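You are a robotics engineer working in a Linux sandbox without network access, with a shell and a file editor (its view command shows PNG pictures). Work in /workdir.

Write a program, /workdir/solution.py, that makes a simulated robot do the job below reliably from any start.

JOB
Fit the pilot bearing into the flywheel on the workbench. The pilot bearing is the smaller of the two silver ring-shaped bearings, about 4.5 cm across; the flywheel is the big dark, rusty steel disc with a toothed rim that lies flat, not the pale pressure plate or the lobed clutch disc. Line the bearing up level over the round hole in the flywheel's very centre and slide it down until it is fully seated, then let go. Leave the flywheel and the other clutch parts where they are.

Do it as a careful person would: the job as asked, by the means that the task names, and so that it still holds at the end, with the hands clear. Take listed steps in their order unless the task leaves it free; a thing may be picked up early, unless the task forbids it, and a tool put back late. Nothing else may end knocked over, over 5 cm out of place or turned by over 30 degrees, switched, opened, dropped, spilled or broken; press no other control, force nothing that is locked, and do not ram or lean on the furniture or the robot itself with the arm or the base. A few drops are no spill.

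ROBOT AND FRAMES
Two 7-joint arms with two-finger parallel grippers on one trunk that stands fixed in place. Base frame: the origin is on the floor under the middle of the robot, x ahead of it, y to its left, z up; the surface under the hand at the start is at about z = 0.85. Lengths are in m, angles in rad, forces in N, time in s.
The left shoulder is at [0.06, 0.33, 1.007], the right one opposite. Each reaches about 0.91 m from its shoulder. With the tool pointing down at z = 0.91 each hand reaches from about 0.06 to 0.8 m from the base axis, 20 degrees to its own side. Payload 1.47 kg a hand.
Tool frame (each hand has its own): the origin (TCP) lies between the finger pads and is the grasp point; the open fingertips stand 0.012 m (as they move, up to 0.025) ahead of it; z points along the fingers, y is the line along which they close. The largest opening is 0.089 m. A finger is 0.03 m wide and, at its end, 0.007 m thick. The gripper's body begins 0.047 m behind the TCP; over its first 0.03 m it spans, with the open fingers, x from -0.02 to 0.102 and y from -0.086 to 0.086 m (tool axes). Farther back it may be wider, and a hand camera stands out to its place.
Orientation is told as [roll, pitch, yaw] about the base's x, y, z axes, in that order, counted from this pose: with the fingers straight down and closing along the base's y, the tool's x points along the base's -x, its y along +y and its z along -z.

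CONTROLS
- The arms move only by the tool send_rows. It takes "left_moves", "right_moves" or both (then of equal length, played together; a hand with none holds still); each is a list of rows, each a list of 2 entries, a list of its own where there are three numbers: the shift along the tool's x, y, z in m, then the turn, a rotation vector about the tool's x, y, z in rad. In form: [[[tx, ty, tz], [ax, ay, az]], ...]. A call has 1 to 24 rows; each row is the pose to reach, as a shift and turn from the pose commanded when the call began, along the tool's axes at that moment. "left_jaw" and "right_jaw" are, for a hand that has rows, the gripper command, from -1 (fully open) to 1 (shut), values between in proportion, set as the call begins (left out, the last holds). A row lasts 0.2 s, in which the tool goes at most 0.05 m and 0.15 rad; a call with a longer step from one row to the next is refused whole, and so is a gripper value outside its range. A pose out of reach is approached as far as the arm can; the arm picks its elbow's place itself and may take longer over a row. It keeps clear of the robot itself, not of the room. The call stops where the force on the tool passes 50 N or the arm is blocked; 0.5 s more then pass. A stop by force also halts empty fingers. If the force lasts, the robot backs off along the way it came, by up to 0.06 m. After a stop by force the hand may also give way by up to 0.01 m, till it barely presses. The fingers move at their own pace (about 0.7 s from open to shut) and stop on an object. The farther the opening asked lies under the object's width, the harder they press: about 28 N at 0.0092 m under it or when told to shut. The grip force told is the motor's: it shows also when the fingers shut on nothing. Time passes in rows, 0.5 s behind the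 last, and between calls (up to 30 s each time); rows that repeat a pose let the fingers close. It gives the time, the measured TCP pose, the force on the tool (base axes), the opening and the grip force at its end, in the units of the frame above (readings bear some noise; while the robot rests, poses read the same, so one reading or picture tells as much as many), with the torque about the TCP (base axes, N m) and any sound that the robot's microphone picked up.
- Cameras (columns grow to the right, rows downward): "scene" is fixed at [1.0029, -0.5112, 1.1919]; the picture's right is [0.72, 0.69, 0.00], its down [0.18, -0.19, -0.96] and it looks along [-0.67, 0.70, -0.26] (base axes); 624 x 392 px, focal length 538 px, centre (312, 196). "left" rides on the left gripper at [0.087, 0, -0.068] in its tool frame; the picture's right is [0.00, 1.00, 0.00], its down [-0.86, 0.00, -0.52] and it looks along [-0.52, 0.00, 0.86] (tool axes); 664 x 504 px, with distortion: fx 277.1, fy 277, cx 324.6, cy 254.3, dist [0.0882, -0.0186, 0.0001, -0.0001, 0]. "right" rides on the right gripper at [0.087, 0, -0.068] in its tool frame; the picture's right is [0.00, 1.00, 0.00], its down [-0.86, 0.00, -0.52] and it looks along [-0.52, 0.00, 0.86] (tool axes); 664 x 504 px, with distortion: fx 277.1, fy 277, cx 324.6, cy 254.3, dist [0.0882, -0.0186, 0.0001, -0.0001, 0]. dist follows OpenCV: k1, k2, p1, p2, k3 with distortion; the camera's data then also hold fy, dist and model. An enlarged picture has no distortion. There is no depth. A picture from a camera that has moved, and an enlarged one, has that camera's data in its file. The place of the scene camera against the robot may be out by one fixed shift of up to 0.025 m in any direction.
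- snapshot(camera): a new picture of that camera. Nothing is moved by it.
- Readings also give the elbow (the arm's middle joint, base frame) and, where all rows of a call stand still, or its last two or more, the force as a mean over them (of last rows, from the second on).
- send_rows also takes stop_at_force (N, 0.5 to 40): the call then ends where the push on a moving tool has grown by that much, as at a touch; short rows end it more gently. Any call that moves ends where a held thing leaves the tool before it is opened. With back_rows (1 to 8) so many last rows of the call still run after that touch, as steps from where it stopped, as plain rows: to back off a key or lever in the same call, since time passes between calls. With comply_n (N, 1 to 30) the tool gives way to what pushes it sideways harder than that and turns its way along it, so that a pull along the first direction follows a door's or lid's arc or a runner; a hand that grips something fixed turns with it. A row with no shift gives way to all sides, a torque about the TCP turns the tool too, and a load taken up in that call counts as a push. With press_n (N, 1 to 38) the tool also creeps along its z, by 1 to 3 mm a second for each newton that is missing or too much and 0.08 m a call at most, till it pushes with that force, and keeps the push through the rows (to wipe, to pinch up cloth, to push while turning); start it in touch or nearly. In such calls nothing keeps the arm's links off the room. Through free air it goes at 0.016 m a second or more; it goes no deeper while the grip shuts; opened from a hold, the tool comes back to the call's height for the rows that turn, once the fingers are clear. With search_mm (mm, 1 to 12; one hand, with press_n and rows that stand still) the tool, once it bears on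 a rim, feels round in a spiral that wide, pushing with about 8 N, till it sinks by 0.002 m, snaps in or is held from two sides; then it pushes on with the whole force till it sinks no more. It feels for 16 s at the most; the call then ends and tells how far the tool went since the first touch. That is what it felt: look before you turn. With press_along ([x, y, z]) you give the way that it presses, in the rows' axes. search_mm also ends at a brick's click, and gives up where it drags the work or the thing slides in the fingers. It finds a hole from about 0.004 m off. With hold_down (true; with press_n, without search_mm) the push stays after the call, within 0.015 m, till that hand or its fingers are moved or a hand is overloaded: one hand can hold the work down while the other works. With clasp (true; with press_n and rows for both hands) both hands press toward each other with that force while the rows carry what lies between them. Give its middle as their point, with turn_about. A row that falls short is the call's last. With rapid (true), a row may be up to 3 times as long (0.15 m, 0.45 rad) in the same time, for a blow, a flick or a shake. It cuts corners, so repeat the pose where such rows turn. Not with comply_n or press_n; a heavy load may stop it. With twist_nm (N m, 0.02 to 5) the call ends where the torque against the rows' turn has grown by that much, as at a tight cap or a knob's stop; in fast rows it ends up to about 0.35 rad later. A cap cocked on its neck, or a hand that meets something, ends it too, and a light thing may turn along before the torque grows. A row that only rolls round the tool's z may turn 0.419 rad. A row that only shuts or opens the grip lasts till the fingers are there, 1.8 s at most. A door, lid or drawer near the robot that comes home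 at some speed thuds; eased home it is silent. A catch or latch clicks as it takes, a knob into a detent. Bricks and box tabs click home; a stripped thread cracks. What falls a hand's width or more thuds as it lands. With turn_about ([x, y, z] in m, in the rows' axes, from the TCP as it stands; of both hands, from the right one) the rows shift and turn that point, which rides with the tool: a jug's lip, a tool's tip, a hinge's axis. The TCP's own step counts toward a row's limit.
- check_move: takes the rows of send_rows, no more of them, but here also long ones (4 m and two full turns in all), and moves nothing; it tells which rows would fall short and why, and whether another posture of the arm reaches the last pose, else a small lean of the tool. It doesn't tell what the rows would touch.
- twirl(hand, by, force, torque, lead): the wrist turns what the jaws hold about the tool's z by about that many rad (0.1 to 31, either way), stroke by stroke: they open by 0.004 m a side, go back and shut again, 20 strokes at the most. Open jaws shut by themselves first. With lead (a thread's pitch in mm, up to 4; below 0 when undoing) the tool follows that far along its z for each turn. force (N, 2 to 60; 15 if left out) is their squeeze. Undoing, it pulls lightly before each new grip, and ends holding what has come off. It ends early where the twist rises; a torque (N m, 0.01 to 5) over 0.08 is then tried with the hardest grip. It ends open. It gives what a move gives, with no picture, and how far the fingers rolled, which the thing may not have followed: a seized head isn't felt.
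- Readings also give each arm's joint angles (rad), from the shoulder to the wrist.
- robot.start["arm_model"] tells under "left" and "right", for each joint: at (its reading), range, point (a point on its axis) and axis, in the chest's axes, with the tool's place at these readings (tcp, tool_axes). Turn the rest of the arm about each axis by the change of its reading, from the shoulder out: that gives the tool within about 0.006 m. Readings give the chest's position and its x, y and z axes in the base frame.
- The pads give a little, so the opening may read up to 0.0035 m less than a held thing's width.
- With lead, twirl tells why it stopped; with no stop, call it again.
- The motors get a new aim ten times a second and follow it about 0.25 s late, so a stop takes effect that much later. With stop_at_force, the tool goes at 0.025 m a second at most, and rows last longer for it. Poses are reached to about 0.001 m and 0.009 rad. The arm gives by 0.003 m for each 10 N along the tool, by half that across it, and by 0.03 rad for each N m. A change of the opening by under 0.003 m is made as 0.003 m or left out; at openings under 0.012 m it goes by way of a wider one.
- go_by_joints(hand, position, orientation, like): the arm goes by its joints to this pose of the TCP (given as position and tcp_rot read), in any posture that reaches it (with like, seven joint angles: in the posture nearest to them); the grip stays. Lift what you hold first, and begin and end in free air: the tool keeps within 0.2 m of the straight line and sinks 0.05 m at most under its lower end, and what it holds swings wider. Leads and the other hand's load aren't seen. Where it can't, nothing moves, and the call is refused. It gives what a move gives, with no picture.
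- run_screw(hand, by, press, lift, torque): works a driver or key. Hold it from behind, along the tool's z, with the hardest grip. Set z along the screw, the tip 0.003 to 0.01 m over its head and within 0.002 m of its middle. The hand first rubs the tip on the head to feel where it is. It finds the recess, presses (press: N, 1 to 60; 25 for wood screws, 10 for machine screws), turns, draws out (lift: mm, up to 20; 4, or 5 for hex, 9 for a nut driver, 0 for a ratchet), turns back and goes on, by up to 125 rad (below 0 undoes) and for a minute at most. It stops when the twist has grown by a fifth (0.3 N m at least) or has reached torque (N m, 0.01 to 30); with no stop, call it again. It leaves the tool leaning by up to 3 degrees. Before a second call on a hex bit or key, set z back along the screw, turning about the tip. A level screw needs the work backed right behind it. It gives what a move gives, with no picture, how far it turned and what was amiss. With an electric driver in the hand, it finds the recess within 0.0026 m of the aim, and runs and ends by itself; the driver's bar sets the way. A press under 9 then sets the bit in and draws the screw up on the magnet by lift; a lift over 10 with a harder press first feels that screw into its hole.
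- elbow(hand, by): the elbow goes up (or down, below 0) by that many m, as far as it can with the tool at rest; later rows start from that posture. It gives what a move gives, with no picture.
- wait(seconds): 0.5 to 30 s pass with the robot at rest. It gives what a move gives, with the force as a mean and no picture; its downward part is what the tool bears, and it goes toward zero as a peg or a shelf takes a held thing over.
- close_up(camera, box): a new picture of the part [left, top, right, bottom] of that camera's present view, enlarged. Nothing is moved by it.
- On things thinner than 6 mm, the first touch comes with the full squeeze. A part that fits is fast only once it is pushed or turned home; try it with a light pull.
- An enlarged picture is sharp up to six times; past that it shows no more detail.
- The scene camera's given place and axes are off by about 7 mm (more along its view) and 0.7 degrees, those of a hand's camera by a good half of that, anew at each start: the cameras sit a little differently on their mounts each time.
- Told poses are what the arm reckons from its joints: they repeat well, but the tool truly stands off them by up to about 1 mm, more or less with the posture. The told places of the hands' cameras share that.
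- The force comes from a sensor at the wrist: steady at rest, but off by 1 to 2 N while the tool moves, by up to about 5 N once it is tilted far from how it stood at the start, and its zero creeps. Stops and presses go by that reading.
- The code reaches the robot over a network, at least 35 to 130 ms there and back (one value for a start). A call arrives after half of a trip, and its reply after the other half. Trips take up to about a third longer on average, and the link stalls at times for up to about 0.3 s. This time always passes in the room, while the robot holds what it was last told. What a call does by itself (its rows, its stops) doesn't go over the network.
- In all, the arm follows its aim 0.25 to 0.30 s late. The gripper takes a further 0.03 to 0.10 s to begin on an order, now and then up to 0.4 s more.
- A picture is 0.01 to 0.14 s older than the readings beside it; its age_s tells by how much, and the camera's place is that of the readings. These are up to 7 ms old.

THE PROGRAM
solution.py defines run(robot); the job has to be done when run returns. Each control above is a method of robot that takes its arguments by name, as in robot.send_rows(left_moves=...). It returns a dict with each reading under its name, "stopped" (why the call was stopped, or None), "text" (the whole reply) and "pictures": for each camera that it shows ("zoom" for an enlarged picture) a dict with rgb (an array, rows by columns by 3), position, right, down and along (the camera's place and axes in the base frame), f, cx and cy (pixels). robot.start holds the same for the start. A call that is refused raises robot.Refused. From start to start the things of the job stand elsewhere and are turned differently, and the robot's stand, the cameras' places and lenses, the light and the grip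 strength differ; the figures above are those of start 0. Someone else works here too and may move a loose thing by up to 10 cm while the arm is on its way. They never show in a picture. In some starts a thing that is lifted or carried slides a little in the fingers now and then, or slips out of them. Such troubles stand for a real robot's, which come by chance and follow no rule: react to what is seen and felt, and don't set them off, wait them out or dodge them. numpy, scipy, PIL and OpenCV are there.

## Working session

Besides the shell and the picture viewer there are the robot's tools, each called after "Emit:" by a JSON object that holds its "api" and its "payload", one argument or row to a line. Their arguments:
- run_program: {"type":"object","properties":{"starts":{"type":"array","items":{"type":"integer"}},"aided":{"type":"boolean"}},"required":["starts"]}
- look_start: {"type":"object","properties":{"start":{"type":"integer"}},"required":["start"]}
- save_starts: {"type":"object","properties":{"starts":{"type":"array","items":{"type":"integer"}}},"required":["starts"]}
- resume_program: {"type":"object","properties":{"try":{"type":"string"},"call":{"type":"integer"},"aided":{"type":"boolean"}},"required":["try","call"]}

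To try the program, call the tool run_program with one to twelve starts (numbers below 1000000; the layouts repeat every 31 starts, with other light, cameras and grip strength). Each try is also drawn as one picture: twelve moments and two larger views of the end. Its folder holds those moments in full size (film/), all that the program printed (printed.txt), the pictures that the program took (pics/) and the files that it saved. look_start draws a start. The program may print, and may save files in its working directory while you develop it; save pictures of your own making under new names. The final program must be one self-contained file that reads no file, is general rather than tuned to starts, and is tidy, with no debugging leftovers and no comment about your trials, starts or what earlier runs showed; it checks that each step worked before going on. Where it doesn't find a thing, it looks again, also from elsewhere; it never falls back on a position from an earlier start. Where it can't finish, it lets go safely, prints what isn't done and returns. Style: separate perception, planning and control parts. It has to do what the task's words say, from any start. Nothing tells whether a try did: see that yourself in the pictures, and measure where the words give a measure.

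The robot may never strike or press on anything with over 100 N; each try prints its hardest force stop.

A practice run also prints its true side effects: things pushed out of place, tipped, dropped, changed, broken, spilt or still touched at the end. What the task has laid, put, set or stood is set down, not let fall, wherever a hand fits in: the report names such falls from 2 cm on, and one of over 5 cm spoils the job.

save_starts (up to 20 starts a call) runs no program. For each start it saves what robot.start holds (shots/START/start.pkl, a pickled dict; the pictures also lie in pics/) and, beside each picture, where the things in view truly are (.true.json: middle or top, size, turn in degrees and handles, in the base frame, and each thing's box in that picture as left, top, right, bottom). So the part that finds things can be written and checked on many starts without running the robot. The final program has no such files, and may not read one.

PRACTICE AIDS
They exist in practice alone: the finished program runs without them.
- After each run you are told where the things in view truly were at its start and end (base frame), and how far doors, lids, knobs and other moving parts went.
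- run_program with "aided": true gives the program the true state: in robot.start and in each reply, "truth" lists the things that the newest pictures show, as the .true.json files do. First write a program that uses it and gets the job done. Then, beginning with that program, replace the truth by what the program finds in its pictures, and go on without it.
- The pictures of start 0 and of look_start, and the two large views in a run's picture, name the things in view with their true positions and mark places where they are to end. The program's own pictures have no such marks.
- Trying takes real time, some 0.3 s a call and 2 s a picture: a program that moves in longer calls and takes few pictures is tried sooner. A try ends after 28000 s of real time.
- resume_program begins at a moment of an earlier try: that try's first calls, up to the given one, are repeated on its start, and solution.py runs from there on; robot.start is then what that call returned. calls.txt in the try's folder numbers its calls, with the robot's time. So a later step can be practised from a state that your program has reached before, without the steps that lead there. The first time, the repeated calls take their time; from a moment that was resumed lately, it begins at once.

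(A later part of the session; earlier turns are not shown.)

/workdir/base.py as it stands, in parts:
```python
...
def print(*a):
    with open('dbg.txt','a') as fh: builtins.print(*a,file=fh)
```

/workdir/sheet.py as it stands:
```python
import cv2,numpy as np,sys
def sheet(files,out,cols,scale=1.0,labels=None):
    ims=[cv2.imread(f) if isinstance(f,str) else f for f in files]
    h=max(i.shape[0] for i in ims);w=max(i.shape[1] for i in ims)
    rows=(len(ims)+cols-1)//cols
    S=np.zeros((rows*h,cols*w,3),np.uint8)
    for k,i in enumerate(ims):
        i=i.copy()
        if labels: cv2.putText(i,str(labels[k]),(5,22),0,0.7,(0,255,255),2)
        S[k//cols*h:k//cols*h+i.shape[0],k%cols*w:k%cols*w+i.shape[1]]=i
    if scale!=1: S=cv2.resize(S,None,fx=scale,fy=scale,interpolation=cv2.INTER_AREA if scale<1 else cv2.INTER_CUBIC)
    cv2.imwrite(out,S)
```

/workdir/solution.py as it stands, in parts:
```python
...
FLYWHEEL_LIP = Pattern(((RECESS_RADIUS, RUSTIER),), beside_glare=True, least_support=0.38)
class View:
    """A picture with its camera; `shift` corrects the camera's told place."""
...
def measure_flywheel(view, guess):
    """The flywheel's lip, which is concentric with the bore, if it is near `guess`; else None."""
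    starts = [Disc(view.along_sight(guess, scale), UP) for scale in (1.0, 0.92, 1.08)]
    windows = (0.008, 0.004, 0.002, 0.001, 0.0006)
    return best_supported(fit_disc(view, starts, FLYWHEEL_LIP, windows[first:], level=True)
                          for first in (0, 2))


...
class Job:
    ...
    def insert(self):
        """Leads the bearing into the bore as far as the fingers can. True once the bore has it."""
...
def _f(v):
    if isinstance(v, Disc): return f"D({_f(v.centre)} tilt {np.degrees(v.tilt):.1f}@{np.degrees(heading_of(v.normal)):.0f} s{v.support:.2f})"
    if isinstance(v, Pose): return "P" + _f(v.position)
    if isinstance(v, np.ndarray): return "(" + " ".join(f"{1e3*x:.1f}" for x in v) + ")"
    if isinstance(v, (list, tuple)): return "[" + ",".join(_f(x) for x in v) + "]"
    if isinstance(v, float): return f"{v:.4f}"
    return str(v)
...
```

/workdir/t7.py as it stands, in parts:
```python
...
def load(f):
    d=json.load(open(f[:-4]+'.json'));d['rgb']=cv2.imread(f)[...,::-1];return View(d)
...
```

Emit:
{"api": "run_program", "payload": {
  "starts": [50,51,52,53,55,57,58,59,61,33,35,36],
  "aided": true
}}

```text
start 50: the program ran to its end; ended at 143 s after 108 calls; force stops 0; side effects: none; picture: runs/021_start50/film.png
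truly, at the start (base frame, m): pilot bearing middle [0.403, 0.023, 0.855], turned 166.0 degrees; flywheel's centre bore top [0.741, 0.054, 0.857], turned -90.0 degrees; cover bolt middle [0.62, 0.086, 0.884], turned -90.0 degrees; small washer middle [0.624, 0.21, 0.853], turned -90.0 degrees; black card end middle [0.665, 0.218, 0.853], turned to 0.0 degrees (shut 0.0, open 150.0); cover bolt middle [0.709, 0.175, 0.884], turned -90.0 degrees; purple battery pack release button middle [0.723, 0.266, 0.895], slid to -0.0 (shut 0.0, open 0.003); plastic tag middle [0.63, 0.015, 0.851], turned -90.0 degrees; cover bolt middle [0.653, -0.034, 0.884], turned -90.0 degrees; plastic tag middle [0.631, -0.219, 0.851], turned -90.0 degrees; flattened wiper sleeve middle [0.731, 0.216, 0.853], turned -90.0 degrees; parts scale tare button middle [0.639, 0.47, 0.869], slid to -0.0 (shut 0.0, open 0.002); purple battery pack middle [0.769, 0.256, 0.878], turned -102.0 degrees; flywheel middle [0.741, 0.054, 0.875], turned -90.0 degrees; pressure plate middle [0.736, -0.161, 0.894], turned -90.0 degrees; oily cardboard middle [0.765, 0.075, 0.851], turned -90.0 degrees
truly, at the end (base frame, m): pilot bearing middle [0.741, 0.054, 0.863], turned -168.0 degrees; flywheel's centre bore top [0.741, 0.054, 0.857], turned -90.0 degrees; cover bolt middle [0.62, 0.086, 0.884], turned -90.0 degrees; cover bolt middle [0.709, 0.175, 0.884], turned -90.0 degrees; small washer middle [0.624, 0.21, 0.853], turned -90.0 degrees; cover bolt middle [0.652, -0.034, 0.884], turned -90.0 degrees; plastic tag middle [0.63, 0.015, 0.851], turned -90.0 degrees; black card end middle [0.664, 0.218, 0.853], turned to 0.0 degrees (shut 0.0, open 150.0); flywheel middle [0.741, 0.054, 0.875],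 turned -90.0 degrees; purple battery pack release button middle [0.723, 0.266, 0.895], slid to -0.0 (shut 0.0, open 0.003); oily cardboard middle [0.765, 0.075, 0.851], turned -90.0 degrees; purple battery pack middle [0.769, 0.256, 0.878], turned -102.0 degrees; cover bolt middle [0.829, 0.142, 0.884], turned -90.0 degrees; cardboard sheet middle [0.775, -0.037, 0.855], turned -90.0 degrees; cover bolt middle [0.862, 0.022, 0.884], turned -90.0 degrees; pressure plate middle [0.735, -0.161, 0.894], turned -90.0 degrees
truly, parts that move: black card end turns from 0 (shut) to 150 (open) degrees: 0 at the start, 0 to 0 on the way, 0 at the end; purple battery pack release button slides from 0 (shut) to 3 (open) mm: -0 at the start, -0 to -0 on the way, -0 at the end; parts scale tare button slides from 0 (shut) to 2 (open) mm: -0 at the start, -0 to -0 on the way, -0 at the end; black card end turns from 0 (shut) to 150 (open) degrees: 0 at the start, 0 to 0 on the way, 0 at the end; black card end turns from 0 (shut) to 150 (open) degrees: 0 at the start, 0 to 0 on the way, 0 at the end; terminal clamp bolt turns from 0 (shut) to 720 (open) degrees: -0 at the start, -0 to -0 on the way, -0 at the end
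The pilot bearing is seated in the flywheel.

start 51: the program ran to its end; ended at 89 s after 68 calls; force stops 0; side effects: none; picture: runs/021_start51/film.png
truly, at the start (base frame, m): pilot bearing middle [0.383, 0.09, 0.855], turned 55.0 degrees; flywheel's centre bore top [0.691, -0.046, 0.857], turned -90.0 degrees; cover bolt middle [0.603, -0.134, 0.884], turned -90.0 degrees; plastic tag middle [0.58, -0.085, 0.851], turned -90.0 degrees; plastic tag middle [0.581, -0.319, 0.851], turned -90.0 degrees; cover bolt middle [0.57, -0.014, 0.884], turned -90.0 degrees; pressure plate middle [0.686, -0.261, 0.894], turned -90.0 degrees; flywheel middle [0.691, -0.046, 0.875], turned -90.0 degrees; terminal clamp bolt middle [0.631, -0.438, 0.861], turned to -0.0 degrees (shut 0.0, open 720.0); cardboard sheet middle [0.725, -0.137, 0.855], turned -90.0 degrees; red box flap middle [0.627, -0.44, 0.851], turned -90.0 degrees; round cream release button middle [0.674, -0.436, 0.9], slid to -0.0 (shut 0.0, open 0.004); battery terminal clamp middle [0.632, -0.458, 0.859], turned -98.0 degrees; small washer middle [0.574, 0.11, 0.853], turned -90.0 degrees; cover bolt middle [0.659, 0.075, 0.884], turned -90.0 degrees; parts scale tare button middle [0.589, 0.37, 0.869], slid to -0.0 (shut 0.0, open 0.002)
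truly, at the end (base frame, m): pilot bearing middle [0.691, -0.046, 0.863], turned 62.0 degrees; flywheel's centre bore top [0.691, -0.046, 0.857], turned -90.0 degrees; cover bolt middle [0.659, 0.075, 0.884], turned -90.0 degrees; purple battery pack release button middle [0.673, 0.166, 0.895], slid to -0.0 (shut 0.0, open 0.003); small washer middle [0.574, 0.11, 0.853], turned -90.0 degrees; cover bolt middle [0.57, -0.014, 0.884], turned -90.0 degrees; black card end middle [0.614, 0.118, 0.853], turned to 0.0 degrees (shut 0.0, open 150.0); flattened wiper sleeve middle [0.68, 0.116, 0.853], turned -90.0 degrees; purple battery pack middle [0.719, 0.156, 0.878], turned -102.0 degrees; flywheel middle [0.691, -0.046, 0.875], turned -90.0 degrees; cover bolt middle [0.779, 0.042, 0.884], turned -90.0 degrees; plastic tag middle [0.58, -0.085, 0.851], turned -90.0 degrees; oily cardboard middle [0.715, -0.025, 0.851], turned -90.0 degrees; cover bolt middle [0.602, -0.134, 0.884], turned -90.0 degrees; parts scale tare button middle [0.589, 0.37, 0.869], slid to -0.0 (shut 0.0, open 0.002); grey voltage converter middle [0.796, 0.22, 0.881], turned -82.0 degrees
truly, parts that move: terminal clamp bolt turns from 0 (shut) to 720 (open) degrees: -0 at the start, -0 to -0 on the way, -0 at the end; round cream release button slides from 0 (shut) to 4 (open) mm: -0 at the start, -0 to -0 on the way, -0 at the end; parts scale tare button slides from 0 (shut) to 2 (open) mm: -0 at the start, -0 to -0 on the way, -0 at the end; black card end turns from 0 (shut) to 150 (open) degrees: 0 at the start, 0 to 0 on the way, 0 at the end; purple battery pack release button slides from 0 (shut) to 3 (open) mm: -0 at the start, -0 to -0 on the way, -0 at the end; black card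 end turns from 0 (shut) to 150 (open) degrees: 0 at the start, 0 to 0 on the way, 0 at the end; black card end turns from 0 (shut) to 150 (open) degrees: 0 at the start, 0 to 0 on the way, 0 at the end
The pilot bearing is seated in the flywheel.

start 52: the program ran to its end; ended at 83 s after 62 calls; force stops 0; side effects: none; picture: runs/021_start52/film.png
truly, at the start (base frame, m): pilot bearing middle [0.389, -0.058, 0.855], turned -119.0 degrees; flywheel's centre bore top [0.741, 0.004, 0.857], turned -90.0 degrees; cover bolt middle [0.62, 0.036, 0.884], turned -90.0 degrees; small washer middle [0.624, 0.16, 0.853], turned -90.0 degrees; cover bolt middle [0.653, -0.084, 0.884], turned -90.0 degrees; plastic tag middle [0.63, -0.035, 0.851], turned -90.0 degrees; black card end middle [0.665, 0.168, 0.853], turned to 0.0 degrees (shut 0.0, open 150.0); plastic tag middle [0.631, -0.269, 0.851], turned -90.0 degrees; cover bolt middle [0.709, 0.125, 0.884], turned -90.0 degrees; purple battery pack release button middle [0.723, 0.216, 0.895], slid to -0.0 (shut 0.0, open 0.003)
truly, at the end (base frame, m): pilot bearing middle [0.74, 0.004, 0.863], turned -132.0 degrees; flywheel's centre bore top [0.741, 0.004, 0.857], turned -90.0 degrees; cover bolt middle [0.652, -0.084, 0.884], turned -90.0 degrees; cover bolt middle [0.62, 0.037, 0.884], turned -90.0 degrees; plastic tag middle [0.63, -0.035, 0.851], turned -90.0 degrees; pressure plate middle [0.735, -0.211, 0.894], turned -90.0 degrees; plastic tag middle [0.631, -0.269, 0.851], turned -90.0 degrees; flywheel middle [0.741, 0.004, 0.875], turned -90.0 degrees; cardboard sheet middle [0.775, -0.087, 0.855], turned -90.0 degrees; cover bolt middle [0.709, 0.125, 0.884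], turned -90.0 degrees; round cream release button middle [0.724, -0.386, 0.9], slid to -0.0 (shut 0.0, open 0.004); oily cardboard middle [0.765, 0.025, 0.851], turned -90.0 degrees; small washer middle [0.624, 0.16, 0.853], turned -90.0 degrees; terminal clamp bolt middle [0.68, -0.388, 0.861], turned to -0.0 degrees (shut 0.0, open 720.0); cover bolt middle [0.862, -0.028, 0.884], turned -90.0 degrees; red box flap middle [0.677, -0.389, 0.851], turned -90.0 degrees
truly, parts that move: black card end turns from 0 (shut) to 150 (open) degrees: 0 at the start, 0 to 0 on the way, 0 at the end; purple battery pack release button slides from 0 (shut) to 3 (open) mm: -0 at the start, -0 to -0 on the way, -0 at the end; round cream release button slides from 0 (shut) to 4 (open) mm: -0 at the start, -0 to -0 on the way, -0 at the end; terminal clamp bolt turns from 0 (shut) to 720 (open) degrees: -0 at the start, -0 to -0 on the way, -0 at the end; black card end turns from 0 (shut) to 150 (open) degrees: 0 at the start, 0 to 0 on the way, 0 at the end; black card end turns from 0 (shut) to 150 (open) degrees: 0 at the start, 0 to 0 on the way, 0 at the end
The pilot bearing is seated in the flywheel.

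start 53: the program ran to its end; ended at 105 s after 88 calls; force stops 0; side effects: none; picture: runs/021_start53/film.png
truly, at the start (base frame, m): pilot bearing middle [0.405, 0.071, 0.855], turned -128.0 degrees; flywheel's centre bore top [0.741, 0.054, 0.857], turned -90.0 degrees; cover bolt middle [0.62, 0.086, 0.884], turned -90.0 degrees; small washer middle [0.624, 0.21, 0.853], turned -90.0 degrees; cover bolt middle [0.653, -0.034, 0.884], turned -90.0 degrees; plastic tag middle [0.63, 0.015, 0.851], turned -90.0 degrees; plastic tag middle [0.631, -0.219, 0.851], turned -90.0 degrees; black card end middle [0.665, 0.218, 0.853], turned to 0.0 degrees (shut 0.0, open 150.0); cover bolt middle [0.709, 0.175, 0.884], turned -90.0 degrees; purple battery pack release button middle [0.723, 0.266, 0.895], slid to -0.0 (shut 0.0, open 0.003)
truly, at the end (base frame, m): pilot bearing middle [0.74, 0.054, 0.863], turned -114.0 degrees; flywheel's centre bore top [0.741, 0.054, 0.857], turned -90.0 degrees; cover bolt middle [0.62, 0.086, 0.884], turned -90.0 degrees; cover bolt middle [0.708, 0.175, 0.884], turned -90.0 degrees; small washer middle [0.624, 0.21, 0.853], turned -90.0 degrees; cover bolt middle [0.652, -0.034, 0.884], turned -90.0 degrees; plastic tag middle [0.63, 0.015, 0.851], turned -90.0 degrees; black card end middle [0.664, 0.218, 0.853], turned to 0.0 degrees (shut 0.0, open 150.0); flywheel middle [0.741, 0.054, 0.875], turned -90.0 degrees; purple battery pack release button middle [0.722, 0.266, 0.895], slid to -0.0 (shut 0.0, open 0.003); flattened wiper sleeve middle [0.73, 0.216, 0.853], turned -90.0 degrees; oily cardboard middle [0.765, 0.075, 0.851], turned -90.0 degrees; purple battery pack middle [0.769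, 0.256, 0.878], turned -102.0 degrees; cover bolt middle [0.829, 0.142, 0.884], turned -90.0 degrees; cardboard sheet middle [0.775, -0.037, 0.855], turned -90.0 degrees; cover bolt middle [0.861, 0.022, 0.884], turned -90.0 degrees
truly, parts that move: black card end turns from 0 (shut) to 150 (open) degrees: 0 at the start, 0 to 0 on the way, 0 at the end; purple battery pack release button slides from 0 (shut) to 3 (open) mm: -0 at the start, -0 to -0 on the way, -0 at the end; black card end turns from 0 (shut) to 150 (open) degrees: 0 at the start, 0 to 0 on the way, 0 at the end; black card end turns from 0 (shut) to 150 (open) degrees: 0 at the start, 0 to 0 on the way, 0 at the end
The pilot bearing is seated in the flywheel.

start 55: the program ran to its end; ended at 92 s after 67 calls; force stops 0; side effects: none; picture: runs/021_start55/film.png
truly, at the start (base frame, m): pilot bearing middle [0.459, 0.033, 0.855], turned -16.0 degrees; flywheel's centre bore top [0.741, 0.004, 0.857], turned -90.0 degrees; small washer middle [0.624, 0.16, 0.853], turned -90.0 degrees; cover bolt middle [0.653, -0.084, 0.884], turned -90.0 degrees; cover bolt middle [0.62, 0.036, 0.884], turned -90.0 degrees; black card end middle [0.665, 0.168, 0.853], turned to 0.0 degrees (shut 0.0, open 150.0); plastic tag middle [0.63, -0.035, 0.851], turned -90.0 degrees; purple battery pack release button middle [0.723, 0.216, 0.895], slid to -0.0 (shut 0.0, open 0.003); cover bolt middle [0.709, 0.125, 0.884], turned -90.0 degrees; plastic tag middle [0.631, -0.269, 0.851], turned -90.0 degrees; flattened wiper sleeve middle [0.731, 0.166, 0.853], turned -90.0 degrees; purple battery pack middle [0.769, 0.206, 0.878], turned -102.0 degrees; pressure plate middle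 [0.736, -0.211, 0.894], turned -90.0 degrees; flywheel middle [0.741, 0.004, 0.875], turned -90.0 degrees
truly, at the end (base frame, m): pilot bearing middle [0.74, 0.004, 0.863], turned -14.0 degrees; flywheel's centre bore top [0.741, 0.004, 0.857], turned -90.0 degrees; cover bolt middle [0.62, 0.036, 0.884], turned -90.0 degrees; small washer middle [0.624, 0.16, 0.853], turned -90.0 degrees; cover bolt middle [0.708, 0.125, 0.884], turned -90.0 degrees; black card end middle [0.664, 0.168, 0.853], turned to 0.0 degrees (shut 0.0, open 150.0); purple battery pack release button middle [0.722, 0.216, 0.895], slid to -0.0 (shut 0.0, open 0.003); plastic tag middle [0.63, -0.035, 0.851], turned -90.0 degrees; flattened wiper sleeve middle [0.73, 0.166, 0.853], turned -90.0 degrees; cover bolt middle [0.652, -0.085, 0.884], turned -90.0 degrees; flywheel middle [0.741, 0.004, 0.875], turned -90.0 degrees; purple battery pack middle [0.769, 0.206, 0.878], turned -102.0 degrees; oily cardboard middle [0.765, 0.025, 0.851], turned -90.0 degrees; cover bolt middle [0.829, 0.092, 0.884], turned -90.0 degrees; cardboard sheet middle [0.775, -0.087, 0.855], turned -90.0 degrees; grey voltage converter middle [0.846, 0.27, 0.881], turned -82.0 degrees
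truly, parts that move: black card end turns from 0 (shut) to 150 (open) degrees: 0 at the start, 0 to 0 on the way, 0 at the end; purple battery pack release button slides from 0 (shut) to 3 (open) mm: -0 at the start, -0 to -0 on the way, -0 at the end; black card end turns from 0 (shut) to 150 (open) degrees: 0 at the start, 0 to 0 on the way, 0 at the end; black card end turns from 0 (shut) to 150 (open) degrees: 0 at the start, 0 to 0 on the way, 0 at the end
The pilot bearing is seated in the flywheel.

start 57: the program ran to its end; ended at 114 s after 98 calls; force stops 0; side effects: none; picture: runs/021_start57/film.png
truly, at the start (base frame, m): pilot bearing middle [0.33, 0.034, 0.855], turned -68.0 degrees; flywheel's centre bore top [0.741, -0.046, 0.857], turned -90.0 degrees; cover bolt middle [0.653, -0.134, 0.884], turned -90.0 degrees; cover bolt middle [0.62, -0.014, 0.884], turned -90.0 degrees; plastic tag middle [0.63, -0.085, 0.851], turned -90.0 degrees; plastic tag middle [0.631, -0.319, 0.851], turned -90.0 degrees; small washer middle [0.624, 0.11, 0.853], turned -90.0 degrees; pressure plate middle [0.736, -0.261, 0.894], turned -90.0 degrees; black card end middle [0.665, 0.118, 0.853], turned to 0.0 degrees (shut 0.0, open 150.0)
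truly, at the end (base frame, m): pilot bearing middle [0.741, -0.046, 0.863], turned -49.0 degrees; flywheel's centre bore top [0.741, -0.046, 0.857], turned -90.0 degrees; small washer middle [0.624, 0.11, 0.853], turned -90.0 degrees; cover bolt middle [0.62, -0.014, 0.884], turned -90.0 degrees; cover bolt middle [0.708, 0.075, 0.884], turned -90.0 degrees; purple battery pack release button middle [0.723, 0.166, 0.895], slid to -0.0 (shut 0.0, open 0.003); black card end middle [0.664, 0.118, 0.853], turned to 0.0 degrees (shut 0.0, open 150.0); flattened wiper sleeve middle [0.73, 0.116, 0.853], turned -90.0 degrees; purple battery pack middle [0.769, 0.156, 0.878], turned -102.0 degrees; plastic tag middle [0.63, -0.085, 0.851], turned -90.0 degrees; flywheel middle [0.741, -0.046, 0.875], turned -90.0 degrees; cover bolt middle [0.652, -0.134, 0.884], turned -90.0 degrees; oily cardboard middle [0.765, -0.025, 0.851], turned -90.0 degrees; cover bolt middle [0.829, 0.042, 0.884], turned -90.0 degrees; grey voltage converter middle [0.846, 0.22, 0.881], turned -82.0 degrees; black battery pack middle [0.885, 0.154, 0.893], turned -147.0 degrees
truly, parts that move: black card end turns from 0 (shut) to 150 (open) degrees: 0 at the start, 0 to 0 on the way, 0 at the end; purple battery pack release button slides from 0 (shut) to 3 (open) mm: -0 at the start, -0 to -0 on the way, -0 at the end; black card end turns from 0 (shut) to 150 (open) degrees: 0 at the start, 0 to 0 on the way, 0 at the end; black card end turns from 0 (shut) to 150 (open) degrees: 0 at the start, 0 to 0 on the way, 0 at the end
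The pilot bearing is seated in the flywheel.

start 58: the program ran to its end; ended at 132 s after 96 calls; force stops 0; side effects: none; picture: runs/021_start58/film.png
truly, at the start (base frame, m): pilot bearing middle [0.365, -0.043, 0.855], turned -70.0 degrees; flywheel's centre bore top [0.741, 0.004, 0.857], turned -90.0 degrees; cover bolt middle [0.62, 0.036, 0.884], turned -90.0 degrees; cover bolt middle [0.653, -0.084, 0.884], turned -90.0 degrees; small washer middle [0.624, 0.16, 0.853], turned -90.0 degrees; plastic tag middle [0.63, -0.035, 0.851], turned -90.0 degrees; plastic tag middle [0.631, -0.269, 0.851], turned -90.0 degrees; black card end middle [0.665, 0.168, 0.853], turned to 0.0 degrees (shut 0.0, open 150.0); cover bolt middle [0.709, 0.125, 0.884], turned -90.0 degrees; purple battery pack release button middle [0.723, 0.216, 0.895], slid to -0.0 (shut 0.0, open 0.003); pressure plate middle [0.736, -0.211, 0.894], turned -90.0 degrees
truly, at the end (base frame, m): pilot bearing middle [0.741, 0.005, 0.863], turned -92.0 degrees; flywheel's centre bore top [0.741, 0.004, 0.857], turned -90.0 degrees; cover bolt middle [0.652, -0.084, 0.884], turned -90.0 degrees; cover bolt middle [0.62, 0.037, 0.884], turned -90.0 degrees; plastic tag middle [0.63, -0.035, 0.851], turned -90.0 degrees; pressure plate middle [0.735, -0.211, 0.894], turned -90.0 degrees; plastic tag middle [0.631, -0.269, 0.851], turned -90.0 degrees; flywheel middle [0.741, 0.004, 0.875], turned -90.0 degrees; cardboard sheet middle [0.775, -0.087, 0.855], turned -90.0 degrees; cover bolt middle [0.708, 0.125, 0.884], turned -90.0 degrees; round cream release button middle [0.724, -0.386, 0.9], slid to -0.0 (shut 0.0, open 0.004); oily cardboard middle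 [0.765, 0.025, 0.851], turned -90.0 degrees; small washer middle [0.624, 0.16, 0.853], turned -90.0 degrees; terminal clamp bolt middle [0.68, -0.388, 0.861], turned to -0.0 degrees (shut 0.0, open 720.0); cover bolt middle [0.861, -0.028, 0.884], turned -90.0 degrees; red box flap middle [0.677, -0.39, 0.851], turned -90.0 degrees
truly, parts that move: black card end turns from 0 (shut) to 150 (open) degrees: 0 at the start, 0 to 0 on the way, 0 at the end; purple battery pack release button slides from 0 (shut) to 3 (open) mm: -0 at the start, -0 to -0 on the way, -0 at the end; round cream release button slides from 0 (shut) to 4 (open) mm: -0 at the start, -0 to -0 on the way, -0 at the end; terminal clamp bolt turns from 0 (shut) to 720 (open) degrees: -0 at the start, -0 to -0 on the way, -0 at the end; black card end turns from 0 (shut) to 150 (open) degrees: 0 at the start, 0 to 0 on the way, 0 at the end; black card end turns from 0 (shut) to 150 (open) degrees: 0 at the start, 0 to 0 on the way, 0 at the end
The pilot bearing is seated in the flywheel.

start 59: the program ran to its end; ended at 104 s after 83 calls; force stops 0; side effects: none; picture: runs/021_start59/film.png
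truly, at the start (base frame, m): pilot bearing middle [0.34, -0.004, 0.855], turned -1.0 degrees; flywheel's centre bore top [0.741, 0.004, 0.857], turned -90.0 degrees; small washer middle [0.624, 0.16, 0.853], turned -90.0 degrees; cover bolt middle [0.62, 0.036, 0.884], turned -90.0 degrees; black card end middle [0.665, 0.168, 0.853], turned to 0.0 degrees (shut 0.0, open 150.0); purple battery pack release button middle [0.723, 0.216, 0.895], slid to -0.0 (shut 0.0, open 0.003); cover bolt middle [0.709, 0.125, 0.884], turned -90.0 degrees; parts scale tare button middle [0.639, 0.42, 0.869], slid to -0.0 (shut 0.0, open 0.002); flattened wiper sleeve middle [0.73, 0.166, 0.853], turned -90.0 degrees; plastic tag middle [0.63, -0.035, 0.851], turned -90.0 degrees; purple battery pack middle [0.769, 0.206, 0.878], turned -102.0 degrees; cover bolt middle [0.653, -0.084, 0.884], turned -90.0 degrees; plastic tag middle [0.631, -0.269, 0.851], turned -90.0 degrees; flywheel middle [0.741, 0.004, 0.875], turned -90.0 degrees
truly, at the end (base frame, m): pilot bearing middle [0.74, 0.004, 0.863], turned -26.0 degrees; flywheel's centre bore top [0.741, 0.004, 0.857], turned -90.0 degrees; cover bolt middle [0.652, -0.084, 0.884], turned -90.0 degrees; cover bolt middle [0.62, 0.037, 0.884], turned -90.0 degrees; plastic tag middle [0.63, -0.035, 0.851], turned -90.0 degrees; pressure plate middle [0.735, -0.211, 0.894], turned -90.0 degrees; plastic tag middle [0.631, -0.269, 0.851], turned -90.0 degrees; flywheel middle [0.741, 0.004, 0.875], turned -90.0 degrees; cardboard sheet middle [0.775, -0.087, 0.855], turned -90.0 degrees; cover bolt middle [0.708, 0.125, 0.884], turned -90.0 degrees; round cream release button middle [0.724, -0.386, 0.9], slid to -0.0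 (shut 0.0, open 0.004); oily cardboard middle [0.765, 0.025, 0.851], turned -90.0 degrees; small washer middle [0.624, 0.16, 0.853], turned -90.0 degrees; terminal clamp bolt middle [0.68, -0.387, 0.861], turned to -0.0 degrees (shut 0.0, open 720.0); cover bolt middle [0.861, -0.028, 0.884], turned -90.0 degrees; red box flap middle [0.677, -0.389, 0.851], turned -90.0 degrees
truly, parts that move: black card end turns from 0 (shut) to 150 (open) degrees: 0 at the start, 0 to 0 on the way, 0 at the end; purple battery pack release button slides from 0 (shut) to 3 (open) mm: -0 at the start, -0 to -0 on the way, -0 at the end; parts scale tare button slides from 0 (shut) to 2 (open) mm: -0 at the start, -0 to -0 on the way, -0 at the end; round cream release button slides from 0 (shut) to 4 (open) mm: -0 at the start, -0 to -0 on the way, -0 at the end; terminal clamp bolt turns from 0 (shut) to 720 (open) degrees: -0 at the start, -0 to -0 on the way, -0 at the end; black card end turns from 0 (shut) to 150 (open) degrees: 0 at the start, 0 to 0 on the way, 0 at the end; black card end turns from 0 (shut) to 150 (open) degrees: 0 at the start, 0 to 0 on the way, 0 at the end; black card end turns from 0 (shut) to 150 (open) degrees: 0 at the start, 0 to 0 on the way, 0 at the end
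The pilot bearing is seated in the flywheel.

start 61: the program ran to its end; ended at 90 s after 66 calls; force stops 0; side effects: none; picture: runs/021_start61/film.png
truly, at the start (base frame, m): pilot bearing middle [0.373, 0.147, 0.855], turned -65.0 degrees; flywheel's centre bore top [0.691, -0.046, 0.857], turned -90.0 degrees; cover bolt middle [0.603, -0.134, 0.884], turned -90.0 degrees; cover bolt middle [0.57, -0.014, 0.884], turned -90.0 degrees; plastic tag middle [0.58, -0.085, 0.851], turned -90.0 degrees; small washer middle [0.574, 0.11, 0.853], turned -90.0 degrees; plastic tag middle [0.581, -0.319, 0.851], turned -90.0 degrees; black card end middle [0.615, 0.118, 0.853], turned to 0.0 degrees (shut 0.0, open 150.0); parts scale tare button middle [0.589, 0.37, 0.869], slid to -0.0 (shut 0.0, open 0.002); purple battery pack release button middle [0.673, 0.166, 0.895], slid to -0.0 (shut 0.0, open 0.003); pressure plate middle [0.686, -0.261, 0.894], turned -90.0 degrees; cover bolt middle [0.659, 0.075, 0.884], turned -90.0 degrees; flywheel middle [0.691, -0.046, 0.875], turned -90.0 degrees
truly, at the end (base frame, m): pilot bearing middle [0.69, -0.046, 0.863], turned -64.0 degrees; flywheel's centre bore top [0.691, -0.046, 0.857], turned -90.0 degrees; cover bolt middle [0.659, 0.075, 0.884], turned -90.0 degrees; purple battery pack release button middle [0.673, 0.166, 0.895], slid to -0.0 (shut 0.0, open 0.003); cover bolt middle [0.57, -0.014, 0.884], turned -90.0 degrees; black card end middle [0.614, 0.118, 0.853], turned to 0.0 degrees (shut 0.0, open 150.0); flattened wiper sleeve middle [0.68, 0.116, 0.853], turned -90.0 degrees; purple battery pack middle [0.719, 0.156, 0.878], turned -102.0 degrees; flywheel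 middle [0.691, -0.046, 0.875], turned -90.0 degrees; cover bolt middle [0.779, 0.042, 0.884], turned -90.0 degrees; plastic tag middle [0.58, -0.085, 0.851], turned -90.0 degrees; oily cardboard middle [0.715, -0.025, 0.851], turned -90.0 degrees; cover bolt middle [0.602, -0.134, 0.884], turned -90.0 degrees; parts scale tare button middle [0.589, 0.37, 0.869], slid to -0.0 (shut 0.0, open 0.002); grey voltage converter middle [0.796, 0.22, 0.881], turned -82.0 degrees; black battery pack middle [0.835, 0.154, 0.893], turned -147.0 degrees
truly, parts that move: black card end turns from 0 (shut) to 150 (open) degrees: 0 at the start, 0 to 0 on the way, 0 at the end; parts scale tare button slides from 0 (shut) to 2 (open) mm: -0 at the start, -0 to -0 on the way, -0 at the end; purple battery pack release button slides from 0 (shut) to 3 (open) mm: -0 at the start, -0 to -0 on the way, -0 at the end; black card end turns from 0 (shut) to 150 (open) degrees: 0 at the start, 0 to 0 on the way, 0 at the end; black card end turns from 0 (shut) to 150 (open) degrees: 0 at the start, 0 to 0 on the way, 0 at the end
The pilot bearing is seated in the flywheel.

start 33: the program ran to its end; ended at 86 s after 67 calls; force stops 0; side effects: none; picture: runs/021_start33/film.png
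truly, at the start (base frame, m): pilot bearing middle [0.512, 0.286, 0.855], turned -28.0 degrees; flywheel's centre bore top [0.691, 0.054, 0.857], turned -90.0 degrees; cover bolt middle [0.603, -0.034, 0.884], turned -90.0 degrees; cover bolt middle [0.57, 0.086, 0.884], turned -90.0 degrees; plastic tag middle [0.58, 0.015, 0.851], turned -90.0 degrees; pressure plate middle [0.686, -0.161, 0.894], turned -90.0 degrees; plastic tag middle [0.581, -0.219, 0.851], turned -90.0 degrees; flywheel middle [0.691, 0.054, 0.875], turned -90.0 degrees; cover bolt middle [0.659, 0.175, 0.884], turned -90.0 degrees; cardboard sheet middle [0.725, -0.037, 0.855], turned -90.0 degrees; small washer middle [0.574, 0.21, 0.853], turned -90.0 degrees; black card end middle [0.615, 0.218, 0.853], turned to 0.0 degrees (shut 0.0, open 150.0); oily cardboard middle [0.715, 0.075, 0.851], turned -90.0 degrees; flattened wiper sleeve middle [0.68, 0.216, 0.853], turned -90.0 degrees; cover bolt middle [0.812, 0.022, 0.884], turned -90.0 degrees; purple battery pack release button middle [0.673, 0.266, 0.895], slid to -0.0 (shut 0.0, open 0.003)
truly, at the end (base frame, m): pilot bearing middle [0.691, 0.054, 0.863], turned -46.0 degrees; flywheel's centre bore top [0.691, 0.054, 0.857], turned -90.0 degrees; cover bolt middle [0.57, 0.086, 0.884], turned -90.0 degrees; cover bolt middle [0.659, 0.175, 0.884], turned -90.0 degrees; small washer middle [0.574, 0.21, 0.853], turned -90.0 degrees; cover bolt middle [0.602, -0.034, 0.884], turned -90.0 degrees; plastic tag middle [0.58, 0.015, 0.851], turned -90.0 degrees; black card end middle [0.614, 0.218, 0.853], turned to 0.0 degrees (shut 0.0, open 150.0); flywheel middle [0.691, 0.054, 0.875], turned -90.0 degrees; purple battery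 pack release button middle [0.673, 0.266, 0.895], slid to -0.0 (shut 0.0, open 0.003); flattened wiper sleeve middle [0.68, 0.216, 0.853], turned -90.0 degrees; oily cardboard middle [0.715, 0.075, 0.851], turned -90.0 degrees; purple battery pack middle [0.719, 0.256, 0.878], turned -102.0 degrees; cover bolt middle [0.779, 0.142, 0.884], turned -90.0 degrees; cardboard sheet middle [0.725, -0.037, 0.855], turned -90.0 degrees; cover bolt middle [0.812, 0.022, 0.884], turned -90.0 degrees
truly, parts that move: black card end turns from 0 (shut) to 150 (open) degrees: 0 at the start, 0 to 0 on the way, 0 at the end; purple battery pack release button slides from 0 (shut) to 3 (open) mm: -0 at the start, -0 to -0 on the way, -0 at the end; black card end turns from 0 (shut) to 150 (open) degrees: 0 at the start, 0 to 0 on the way, 0 at the end; black card end turns from 0 (shut) to 150 (open) degrees: 0 at the start, 0 to 0 on the way, 0 at the end; parts scale tare button slides from 0 (shut) to 2 (open) mm: -0 at the start, -0 to -0 on the way, -0 at the end
The pilot bearing is seated in the flywheel.

start 35: the program ran to its end; ended at 100 s after 82 calls; force stops 0; side effects: none; picture: runs/021_start35/film.png
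truly, at the start (base frame, m): pilot bearing middle [0.548, 0.003, 0.855], turned -162.0 degrees; flywheel's centre bore top [0.791, 0.054, 0.857], turned -90.0 degrees; cover bolt middle [0.67, 0.086, 0.884], turned -90.0 degrees; small washer middle [0.674, 0.21, 0.853], turned -90.0 degrees; plastic tag middle [0.681, -0.219, 0.851], turned -90.0 degrees; cover bolt middle [0.703, -0.034, 0.884], turned -90.0 degrees; black card end middle [0.715, 0.218, 0.853], turned to 0.0 degrees (shut 0.0, open 150.0); plastic tag middle [0.68, 0.015, 0.851], turned -90.0 degrees
truly, at the end (base frame, m): pilot bearing middle [0.791, 0.054, 0.863], turned -146.0 degrees; flywheel's centre bore top [0.791, 0.054, 0.857], turned -90.0 degrees; cover bolt middle [0.67, 0.086, 0.884], turned -90.0 degrees; small washer middle [0.674, 0.21, 0.853], turned -90.0 degrees; plastic tag middle [0.68, 0.015, 0.851], turned -90.0 degrees; cover bolt middle [0.759, 0.175, 0.884], turned -90.0 degrees; cover bolt middle [0.702, -0.034, 0.884], turned -90.0 degrees; black card end middle [0.715, 0.218, 0.853], turned to 0.0 degrees (shut 0.0, open 150.0); purple battery pack release button middle [0.773, 0.266, 0.895], slid to -0.0 (shut 0.0, open 0.003); flywheel middle [0.791, 0.054, 0.875], turned -90.0 degrees; oily cardboard middle [0.815, 0.075, 0.851], turned -90.0 degrees; purple battery pack middle [0.819, 0.256, 0.878], turned -102.0 degrees; cover bolt middle [0.879, 0.142, 0.884], turned -90.0 degrees; cardboard sheet middle [0.825, -0.037, 0.855], turned -90.0 degrees; pressure plate middle [0.786, -0.161, 0.894], turned -90.0 degrees; cover bolt middle [0.912, 0.021, 0.884], turned -90.0 degrees
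truly, parts that move: black card end turns from 0 (shut) to 150 (open) degrees: 0 at the start, 0 to 0 on the way, 0 at the end; black card end turns from 0 (shut) to 150 (open) degrees: 0 at the start, 0 to 0 on the way, 0 at the end; purple battery pack release button slides from 0 (shut) to 3 (open) mm: -0 at the start, -0 to -0 on the way, -0 at the end; black card end turns from 0 (shut) to 150 (open) degrees: 0 at the start, 0 to 0 on the way, 0 at the end
The pilot bearing is seated in the flywheel.

start 36: the program ran to its end; ended at 102 s after 76 calls; force stops 0; side effects: none; picture: runs/021_start36/film.png
truly, at the start (base frame, m): pilot bearing middle [0.426, 0.003, 0.855], turned -89.0 degrees; flywheel's centre bore top [0.791, -0.046, 0.857], turned -90.0 degrees; small washer middle [0.674, 0.11, 0.853], turned -90.0 degrees; cover bolt middle [0.67, -0.014, 0.884], turned -90.0 degrees; black card end middle [0.715, 0.118, 0.853], turned to 0.0 degrees (shut 0.0, open 150.0); parts scale tare button middle [0.689, 0.37, 0.869], slid to -0.0 (shut 0.0, open 0.002); purple battery pack release button middle [0.773, 0.166, 0.895], slid to -0.0 (shut 0.0, open 0.003); cover bolt middle [0.759, 0.075, 0.884], turned -90.0 degrees; flattened wiper sleeve middle [0.78, 0.116, 0.853], turned -90.0 degrees; plastic tag middle [0.68, -0.085, 0.851], turned -90.0 degrees; cover bolt middle [0.703, -0.134, 0.884], turned -90.0 degrees; purple battery pack middle [0.819, 0.156, 0.878], turned -102.0 degrees
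truly, at the end (base frame, m): pilot bearing middle [0.791, -0.046, 0.863], turned -110.0 degrees; flywheel's centre bore top [0.791, -0.046, 0.857], turned -90.0 degrees; cover bolt middle [0.702, -0.134, 0.884], turned -90.0 degrees; cover bolt middle [0.67, -0.013, 0.884], turned -90.0 degrees; plastic tag middle [0.68, -0.085, 0.851], turned -90.0 degrees; vice jaw middle [0.37, 0.66, 0.92], slid to 0.0 (shut 0.0, open 0.08); vice screw bar middle [0.295, 0.66, 0.896], turned to 0.0 degrees (shut 0.0, open 200.0); flywheel middle [0.791, -0.046, 0.875], turned -90.0 degrees; pressure plate middle [0.786, -0.261, 0.894], turned -90.0 degrees; plastic tag middle [0.681, -0.319, 0.851], turned -90.0 degrees; cover bolt middle [0.759, 0.075, 0.884], turned -90.0 degrees; small washer middle [0.674, 0.11, 0.853], turned -90.0 degrees; cardboard sheet middle [0.825, -0.137, 0.855], turned -90.0 degrees; black card end middle [0.714, 0.118, 0.853], turned to 0.0 degrees (shut 0.0, open 150.0); oily cardboard middle [0.815, -0.025, 0.851], turned -90.0 degrees; flattened wiper sleeve middle [0.78, 0.117, 0.853], turned -90.0 degrees
truly, parts that move: black card end turns from 0 (shut) to 150 (open) degrees: 0 at the start, 0 to 0 on the way, 0 at the end; parts scale tare button slides from 0 (shut) to 2 (open) mm: -0 at the start, -0 to -0 on the way, -0 at the end; purple battery pack release button slides from 0 (shut) to 3 (open) mm: -0 at the start, -0 to -0 on the way, -0 at the end; black card end turns from 0 (shut) to 150 (open) degrees: 0 at the start, 0 to 0 on the way, 0 at the end; black card end turns from 0 (shut) to 150 (open) degrees: 0 at the start, 0 to 0 on the way, 0 at the end; vice jaw slides from 0 (shut) to 80 (open) mm: 0 at the start, 0 to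 0 on the way, 0 at the end; vice screw bar turns from 0 (shut) to 200 (open) degrees: 0 at the start, 0 to 0 on the way, 0 at the end; black card end turns from 0 (shut) to 150 (open) degrees: 0 at the start, 0 to 0 on the way, 0 at the end
The pilot bearing is seated in the flywheel.
```

```bash
cd /workdir && python3 sm.py 021 | sed -E 's/[FI]\(([0-9.-]+) ([0-9.-]+) ([0-9.]+)\)([0-9.]+)@[-0-9]+/(\1,\2,\3 t\4)/g' | cut -c1-520; sed -n 285p solution.py; sed -n 771p solution.py
```

```text
021_start33 fly@7 cal 0.24 L22 (511.3,286.8,860.8 t0.5) [t0 f4.6] pick_+ carry+ . . . [t0 f4.5 0.6,0.3,-2.9] inser+ (690.3,54.8,868.5 t0.4) press+ (689.9,55.1,868.1 t0.4)  67  85.5 | OK
021_start35 fly@7 cal 0.36 L22 (548.0,3.2,860.2 t0.3) [t0 f4.0] pick_+ carry+ . . . . [t0 f3.8 0.5,0.2,-2.8] inser+ (791.0,54.5,869.3 t0.3) press+ (790.8,54.5,869.2 t0.2)  82  99.7 | OK
021_start36 fly@5 fly@12 cal 0.19 R22 (425.6,1.9,860.2 t0.7) [t1 f3.9] pick_+ carry+ . . . [t1 f3.9 -0.2,0.4,-3.5] inser+ (790.4,-46.2,868.2 t2.9) press+ (790.9,-45.4,868.4 t2.2)  76 102.3 | OK
021_start50 fly@6 cal 0.33 L22 (404.2,23.9,859.7 t0.9) none pick_X@22 (367.8,-52.5,858.8 t0.6) [t1 f4.0] pick_+ DROP carryX@41 (398.2,-30.3,861.5 t0.5) [t1 f3.6] pick_+ carry+ . . . . [t0 f3.8 -0.3,-0.1,-2.5] inser+ (741.0,55.3,870.0 t0.5) press+ (741.4,55.0,869.8 t0.6) 108 142.6 | OK
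021_start51 fly@7 cal 0.20 L22 (382.0,89.2,861.2 t0.6) [t0 f3.8] pick_+ carry+ . . . [t1 f4.2 0.4,-0.2,-2.8] inser+ (689.5,-47.2,869.9 t0.5) press+ (688.9,-46.8,869.9 t0.5)  68  89.2 | OK
021_start52 fly@6 cal 0.26 R22 (390.1,-58.7,861.3 t0.4) [t0 f4.0] pick_+ carry+ . . [t0 f4.2 0.2,0.1,-3.1] inser+ (742.0,3.6,869.1 t0.2) press+ (741.3,3.5,869.2 t0.1)  62  82.5 | OK
021_start53 fly@5 cal 0.12 L22 (405.8,71.0,859.9 t0.3) [t0 f4.3] pick_+ carry+ . . . . [t1 f4.2 0.7,0.3,0.4] . . [t1 f4.2 0.1,-0.0,-3.2] inser+ (741.1,54.9,869.1 t0.6) press+ (740.9,54.9,869.5 t0.6)  88 105.4 | OK
021_start55 fly@7 cal 0.24 L22 (457.7,33.2,860.7 t0.4) [t0 f4.1] pick_+ carry+ [t2 f7.4] [t0 f7.1 0.5,0.1,2.2] [t0 f7.1 0.2,-0.4,-6.3] inser+ (739.3,4.6,868.8 t0.0) press+ (738.6,4.8,869.1 t0.2)  67  92.3 | OK
021_start57 fly@7 cal 0.16 L22 (329.3,35.4,860.0 t0.4) [t0 f3.9] pick_+ carry+ . . . . [t2 f3.9 0.7,-0.1,0.2] . . [t0 f4.1 0.2,-0.0,-3.3] inser+ (739.5,-43.7,868.9 t0.1) press+ (739.9,-43.7,869.0 t0.0)  98 114.3 | OK
021_start58 fly@6 cal 0.28 R22 (364.5,-43.5,861.1 t0.4) [t0 f4.1] pick_+ DROP carryX@30 (436.0,-20.7,862.2 t0.3) [t0 f4.3] pick_+ carry+ . . . [t1 f4.5 0.1,0.2,-3.7] inser+ (739.7,3.8,869.5 t0.0) press+ (739.8,4.0,869.7 t0.2)  96 131.8 | OK
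021_start59 fly@7 cal 0.22 R22 (339.8,-4.0,861.1 t1.7) [t0 f3.5] pick_+ carry+ . . . . [t0 f3.7 -0.5,-0.4,-3.2] inser+ (740.7,3.8,869.1 t1.5) press+ (740.1,3.9,869.5 t0.9)  83 104.2 | OK
021_start61 fly@6 cal 0.36 L22 (372.7,146.6,859.6 t0.2) [t0 f4.5] pick_+ carry+ . . [t1 f4.7 0.1,-0.7,-3.6] inser+ (690.2,-46.5,868.5 t0.2) press+ (689.5,-46.4,868.3 t0.3)  66  90.0 | OK
    run_away = np.linalg.norm(fitted.centre - disc.centre) > 0.04 or fitted.normal @ disc.normal < 0.5
        rows = [[(pull @ self.pose.axes * (k + 1) / count).tolist(), STILL[1]] for k in range(count)]
```

```bash
cd /workdir && head -8 runs/021_start36/dbg.txt | cut -c1-170; python3 - <<'EOF'
import json,glob,cv2,sys
sys.path.insert(0,'/workdir')
from solution import *
import solution as S
from sheet import sheet
fs=[f for f in sorted(glob.glob('runs/021_start36/pics/*.png')) if '/000' not in f][:10]
FLYWHEEL_LIP.least_support=0.0
for f in fs:
    d=json.load(open(f[:-4]+'.json'));d['rgb']=cv2.imread(f)[...,::-1];v=View(d)
    print(f[-14:],S._f(measure_flywheel(v,np.array([0.791,-0.046,0.8843]))))
sheet(fs[:6],'v/a.png',3,0.7,labels=[f[-12:] for f in fs[:6]])
EOF
```

```text
[  0   0.0]  > deploy
[  5  10.9]   find_flywheel = None D((786.8 -46.3 878.5) tilt 0.0@0 s0.97)
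[  5  10.9]  deploy = None 
[  5  10.9]  > deploy
[ 12  23.8]   find_flywheel = None D((796.2 -50.0 879.7) tilt 0.0@0 s0.90)
[ 12  23.8]  deploy = None 
[ 20  36.1]  calib (-1.5 -5.3 -1.9) miss 0.19
[ 20  36.1]  calibrate_camera = None right shift (-1.5 -5.3 -1.9) fly D((790.6 -46.5 883.6) tilt 0.0@0 s0.00) lean 22
s/007_left.png D((786.8 -46.3 878.5) tilt 0.0@0 s0.97)
/016_right.png D((796.2 -50.0 879.7) tilt 0.0@0 s0.91)
s/018_zoom.png D((794.9 -50.4 883.2) tilt 0.0@0 s0.69)
s/021_zoom.png D((796.4 -45.7 883.6) tilt 0.0@0 s0.88)
s/023_zoom.png D((789.7 -51.1 880.3) tilt 0.0@0 s0.84)
s/026_zoom.png D((794.5 -50.7 882.4) tilt 0.0@0 s0.96)
/028_right.png None
s/029_zoom.png None
s/035_zoom.png None
s/039_zoom.png None
```

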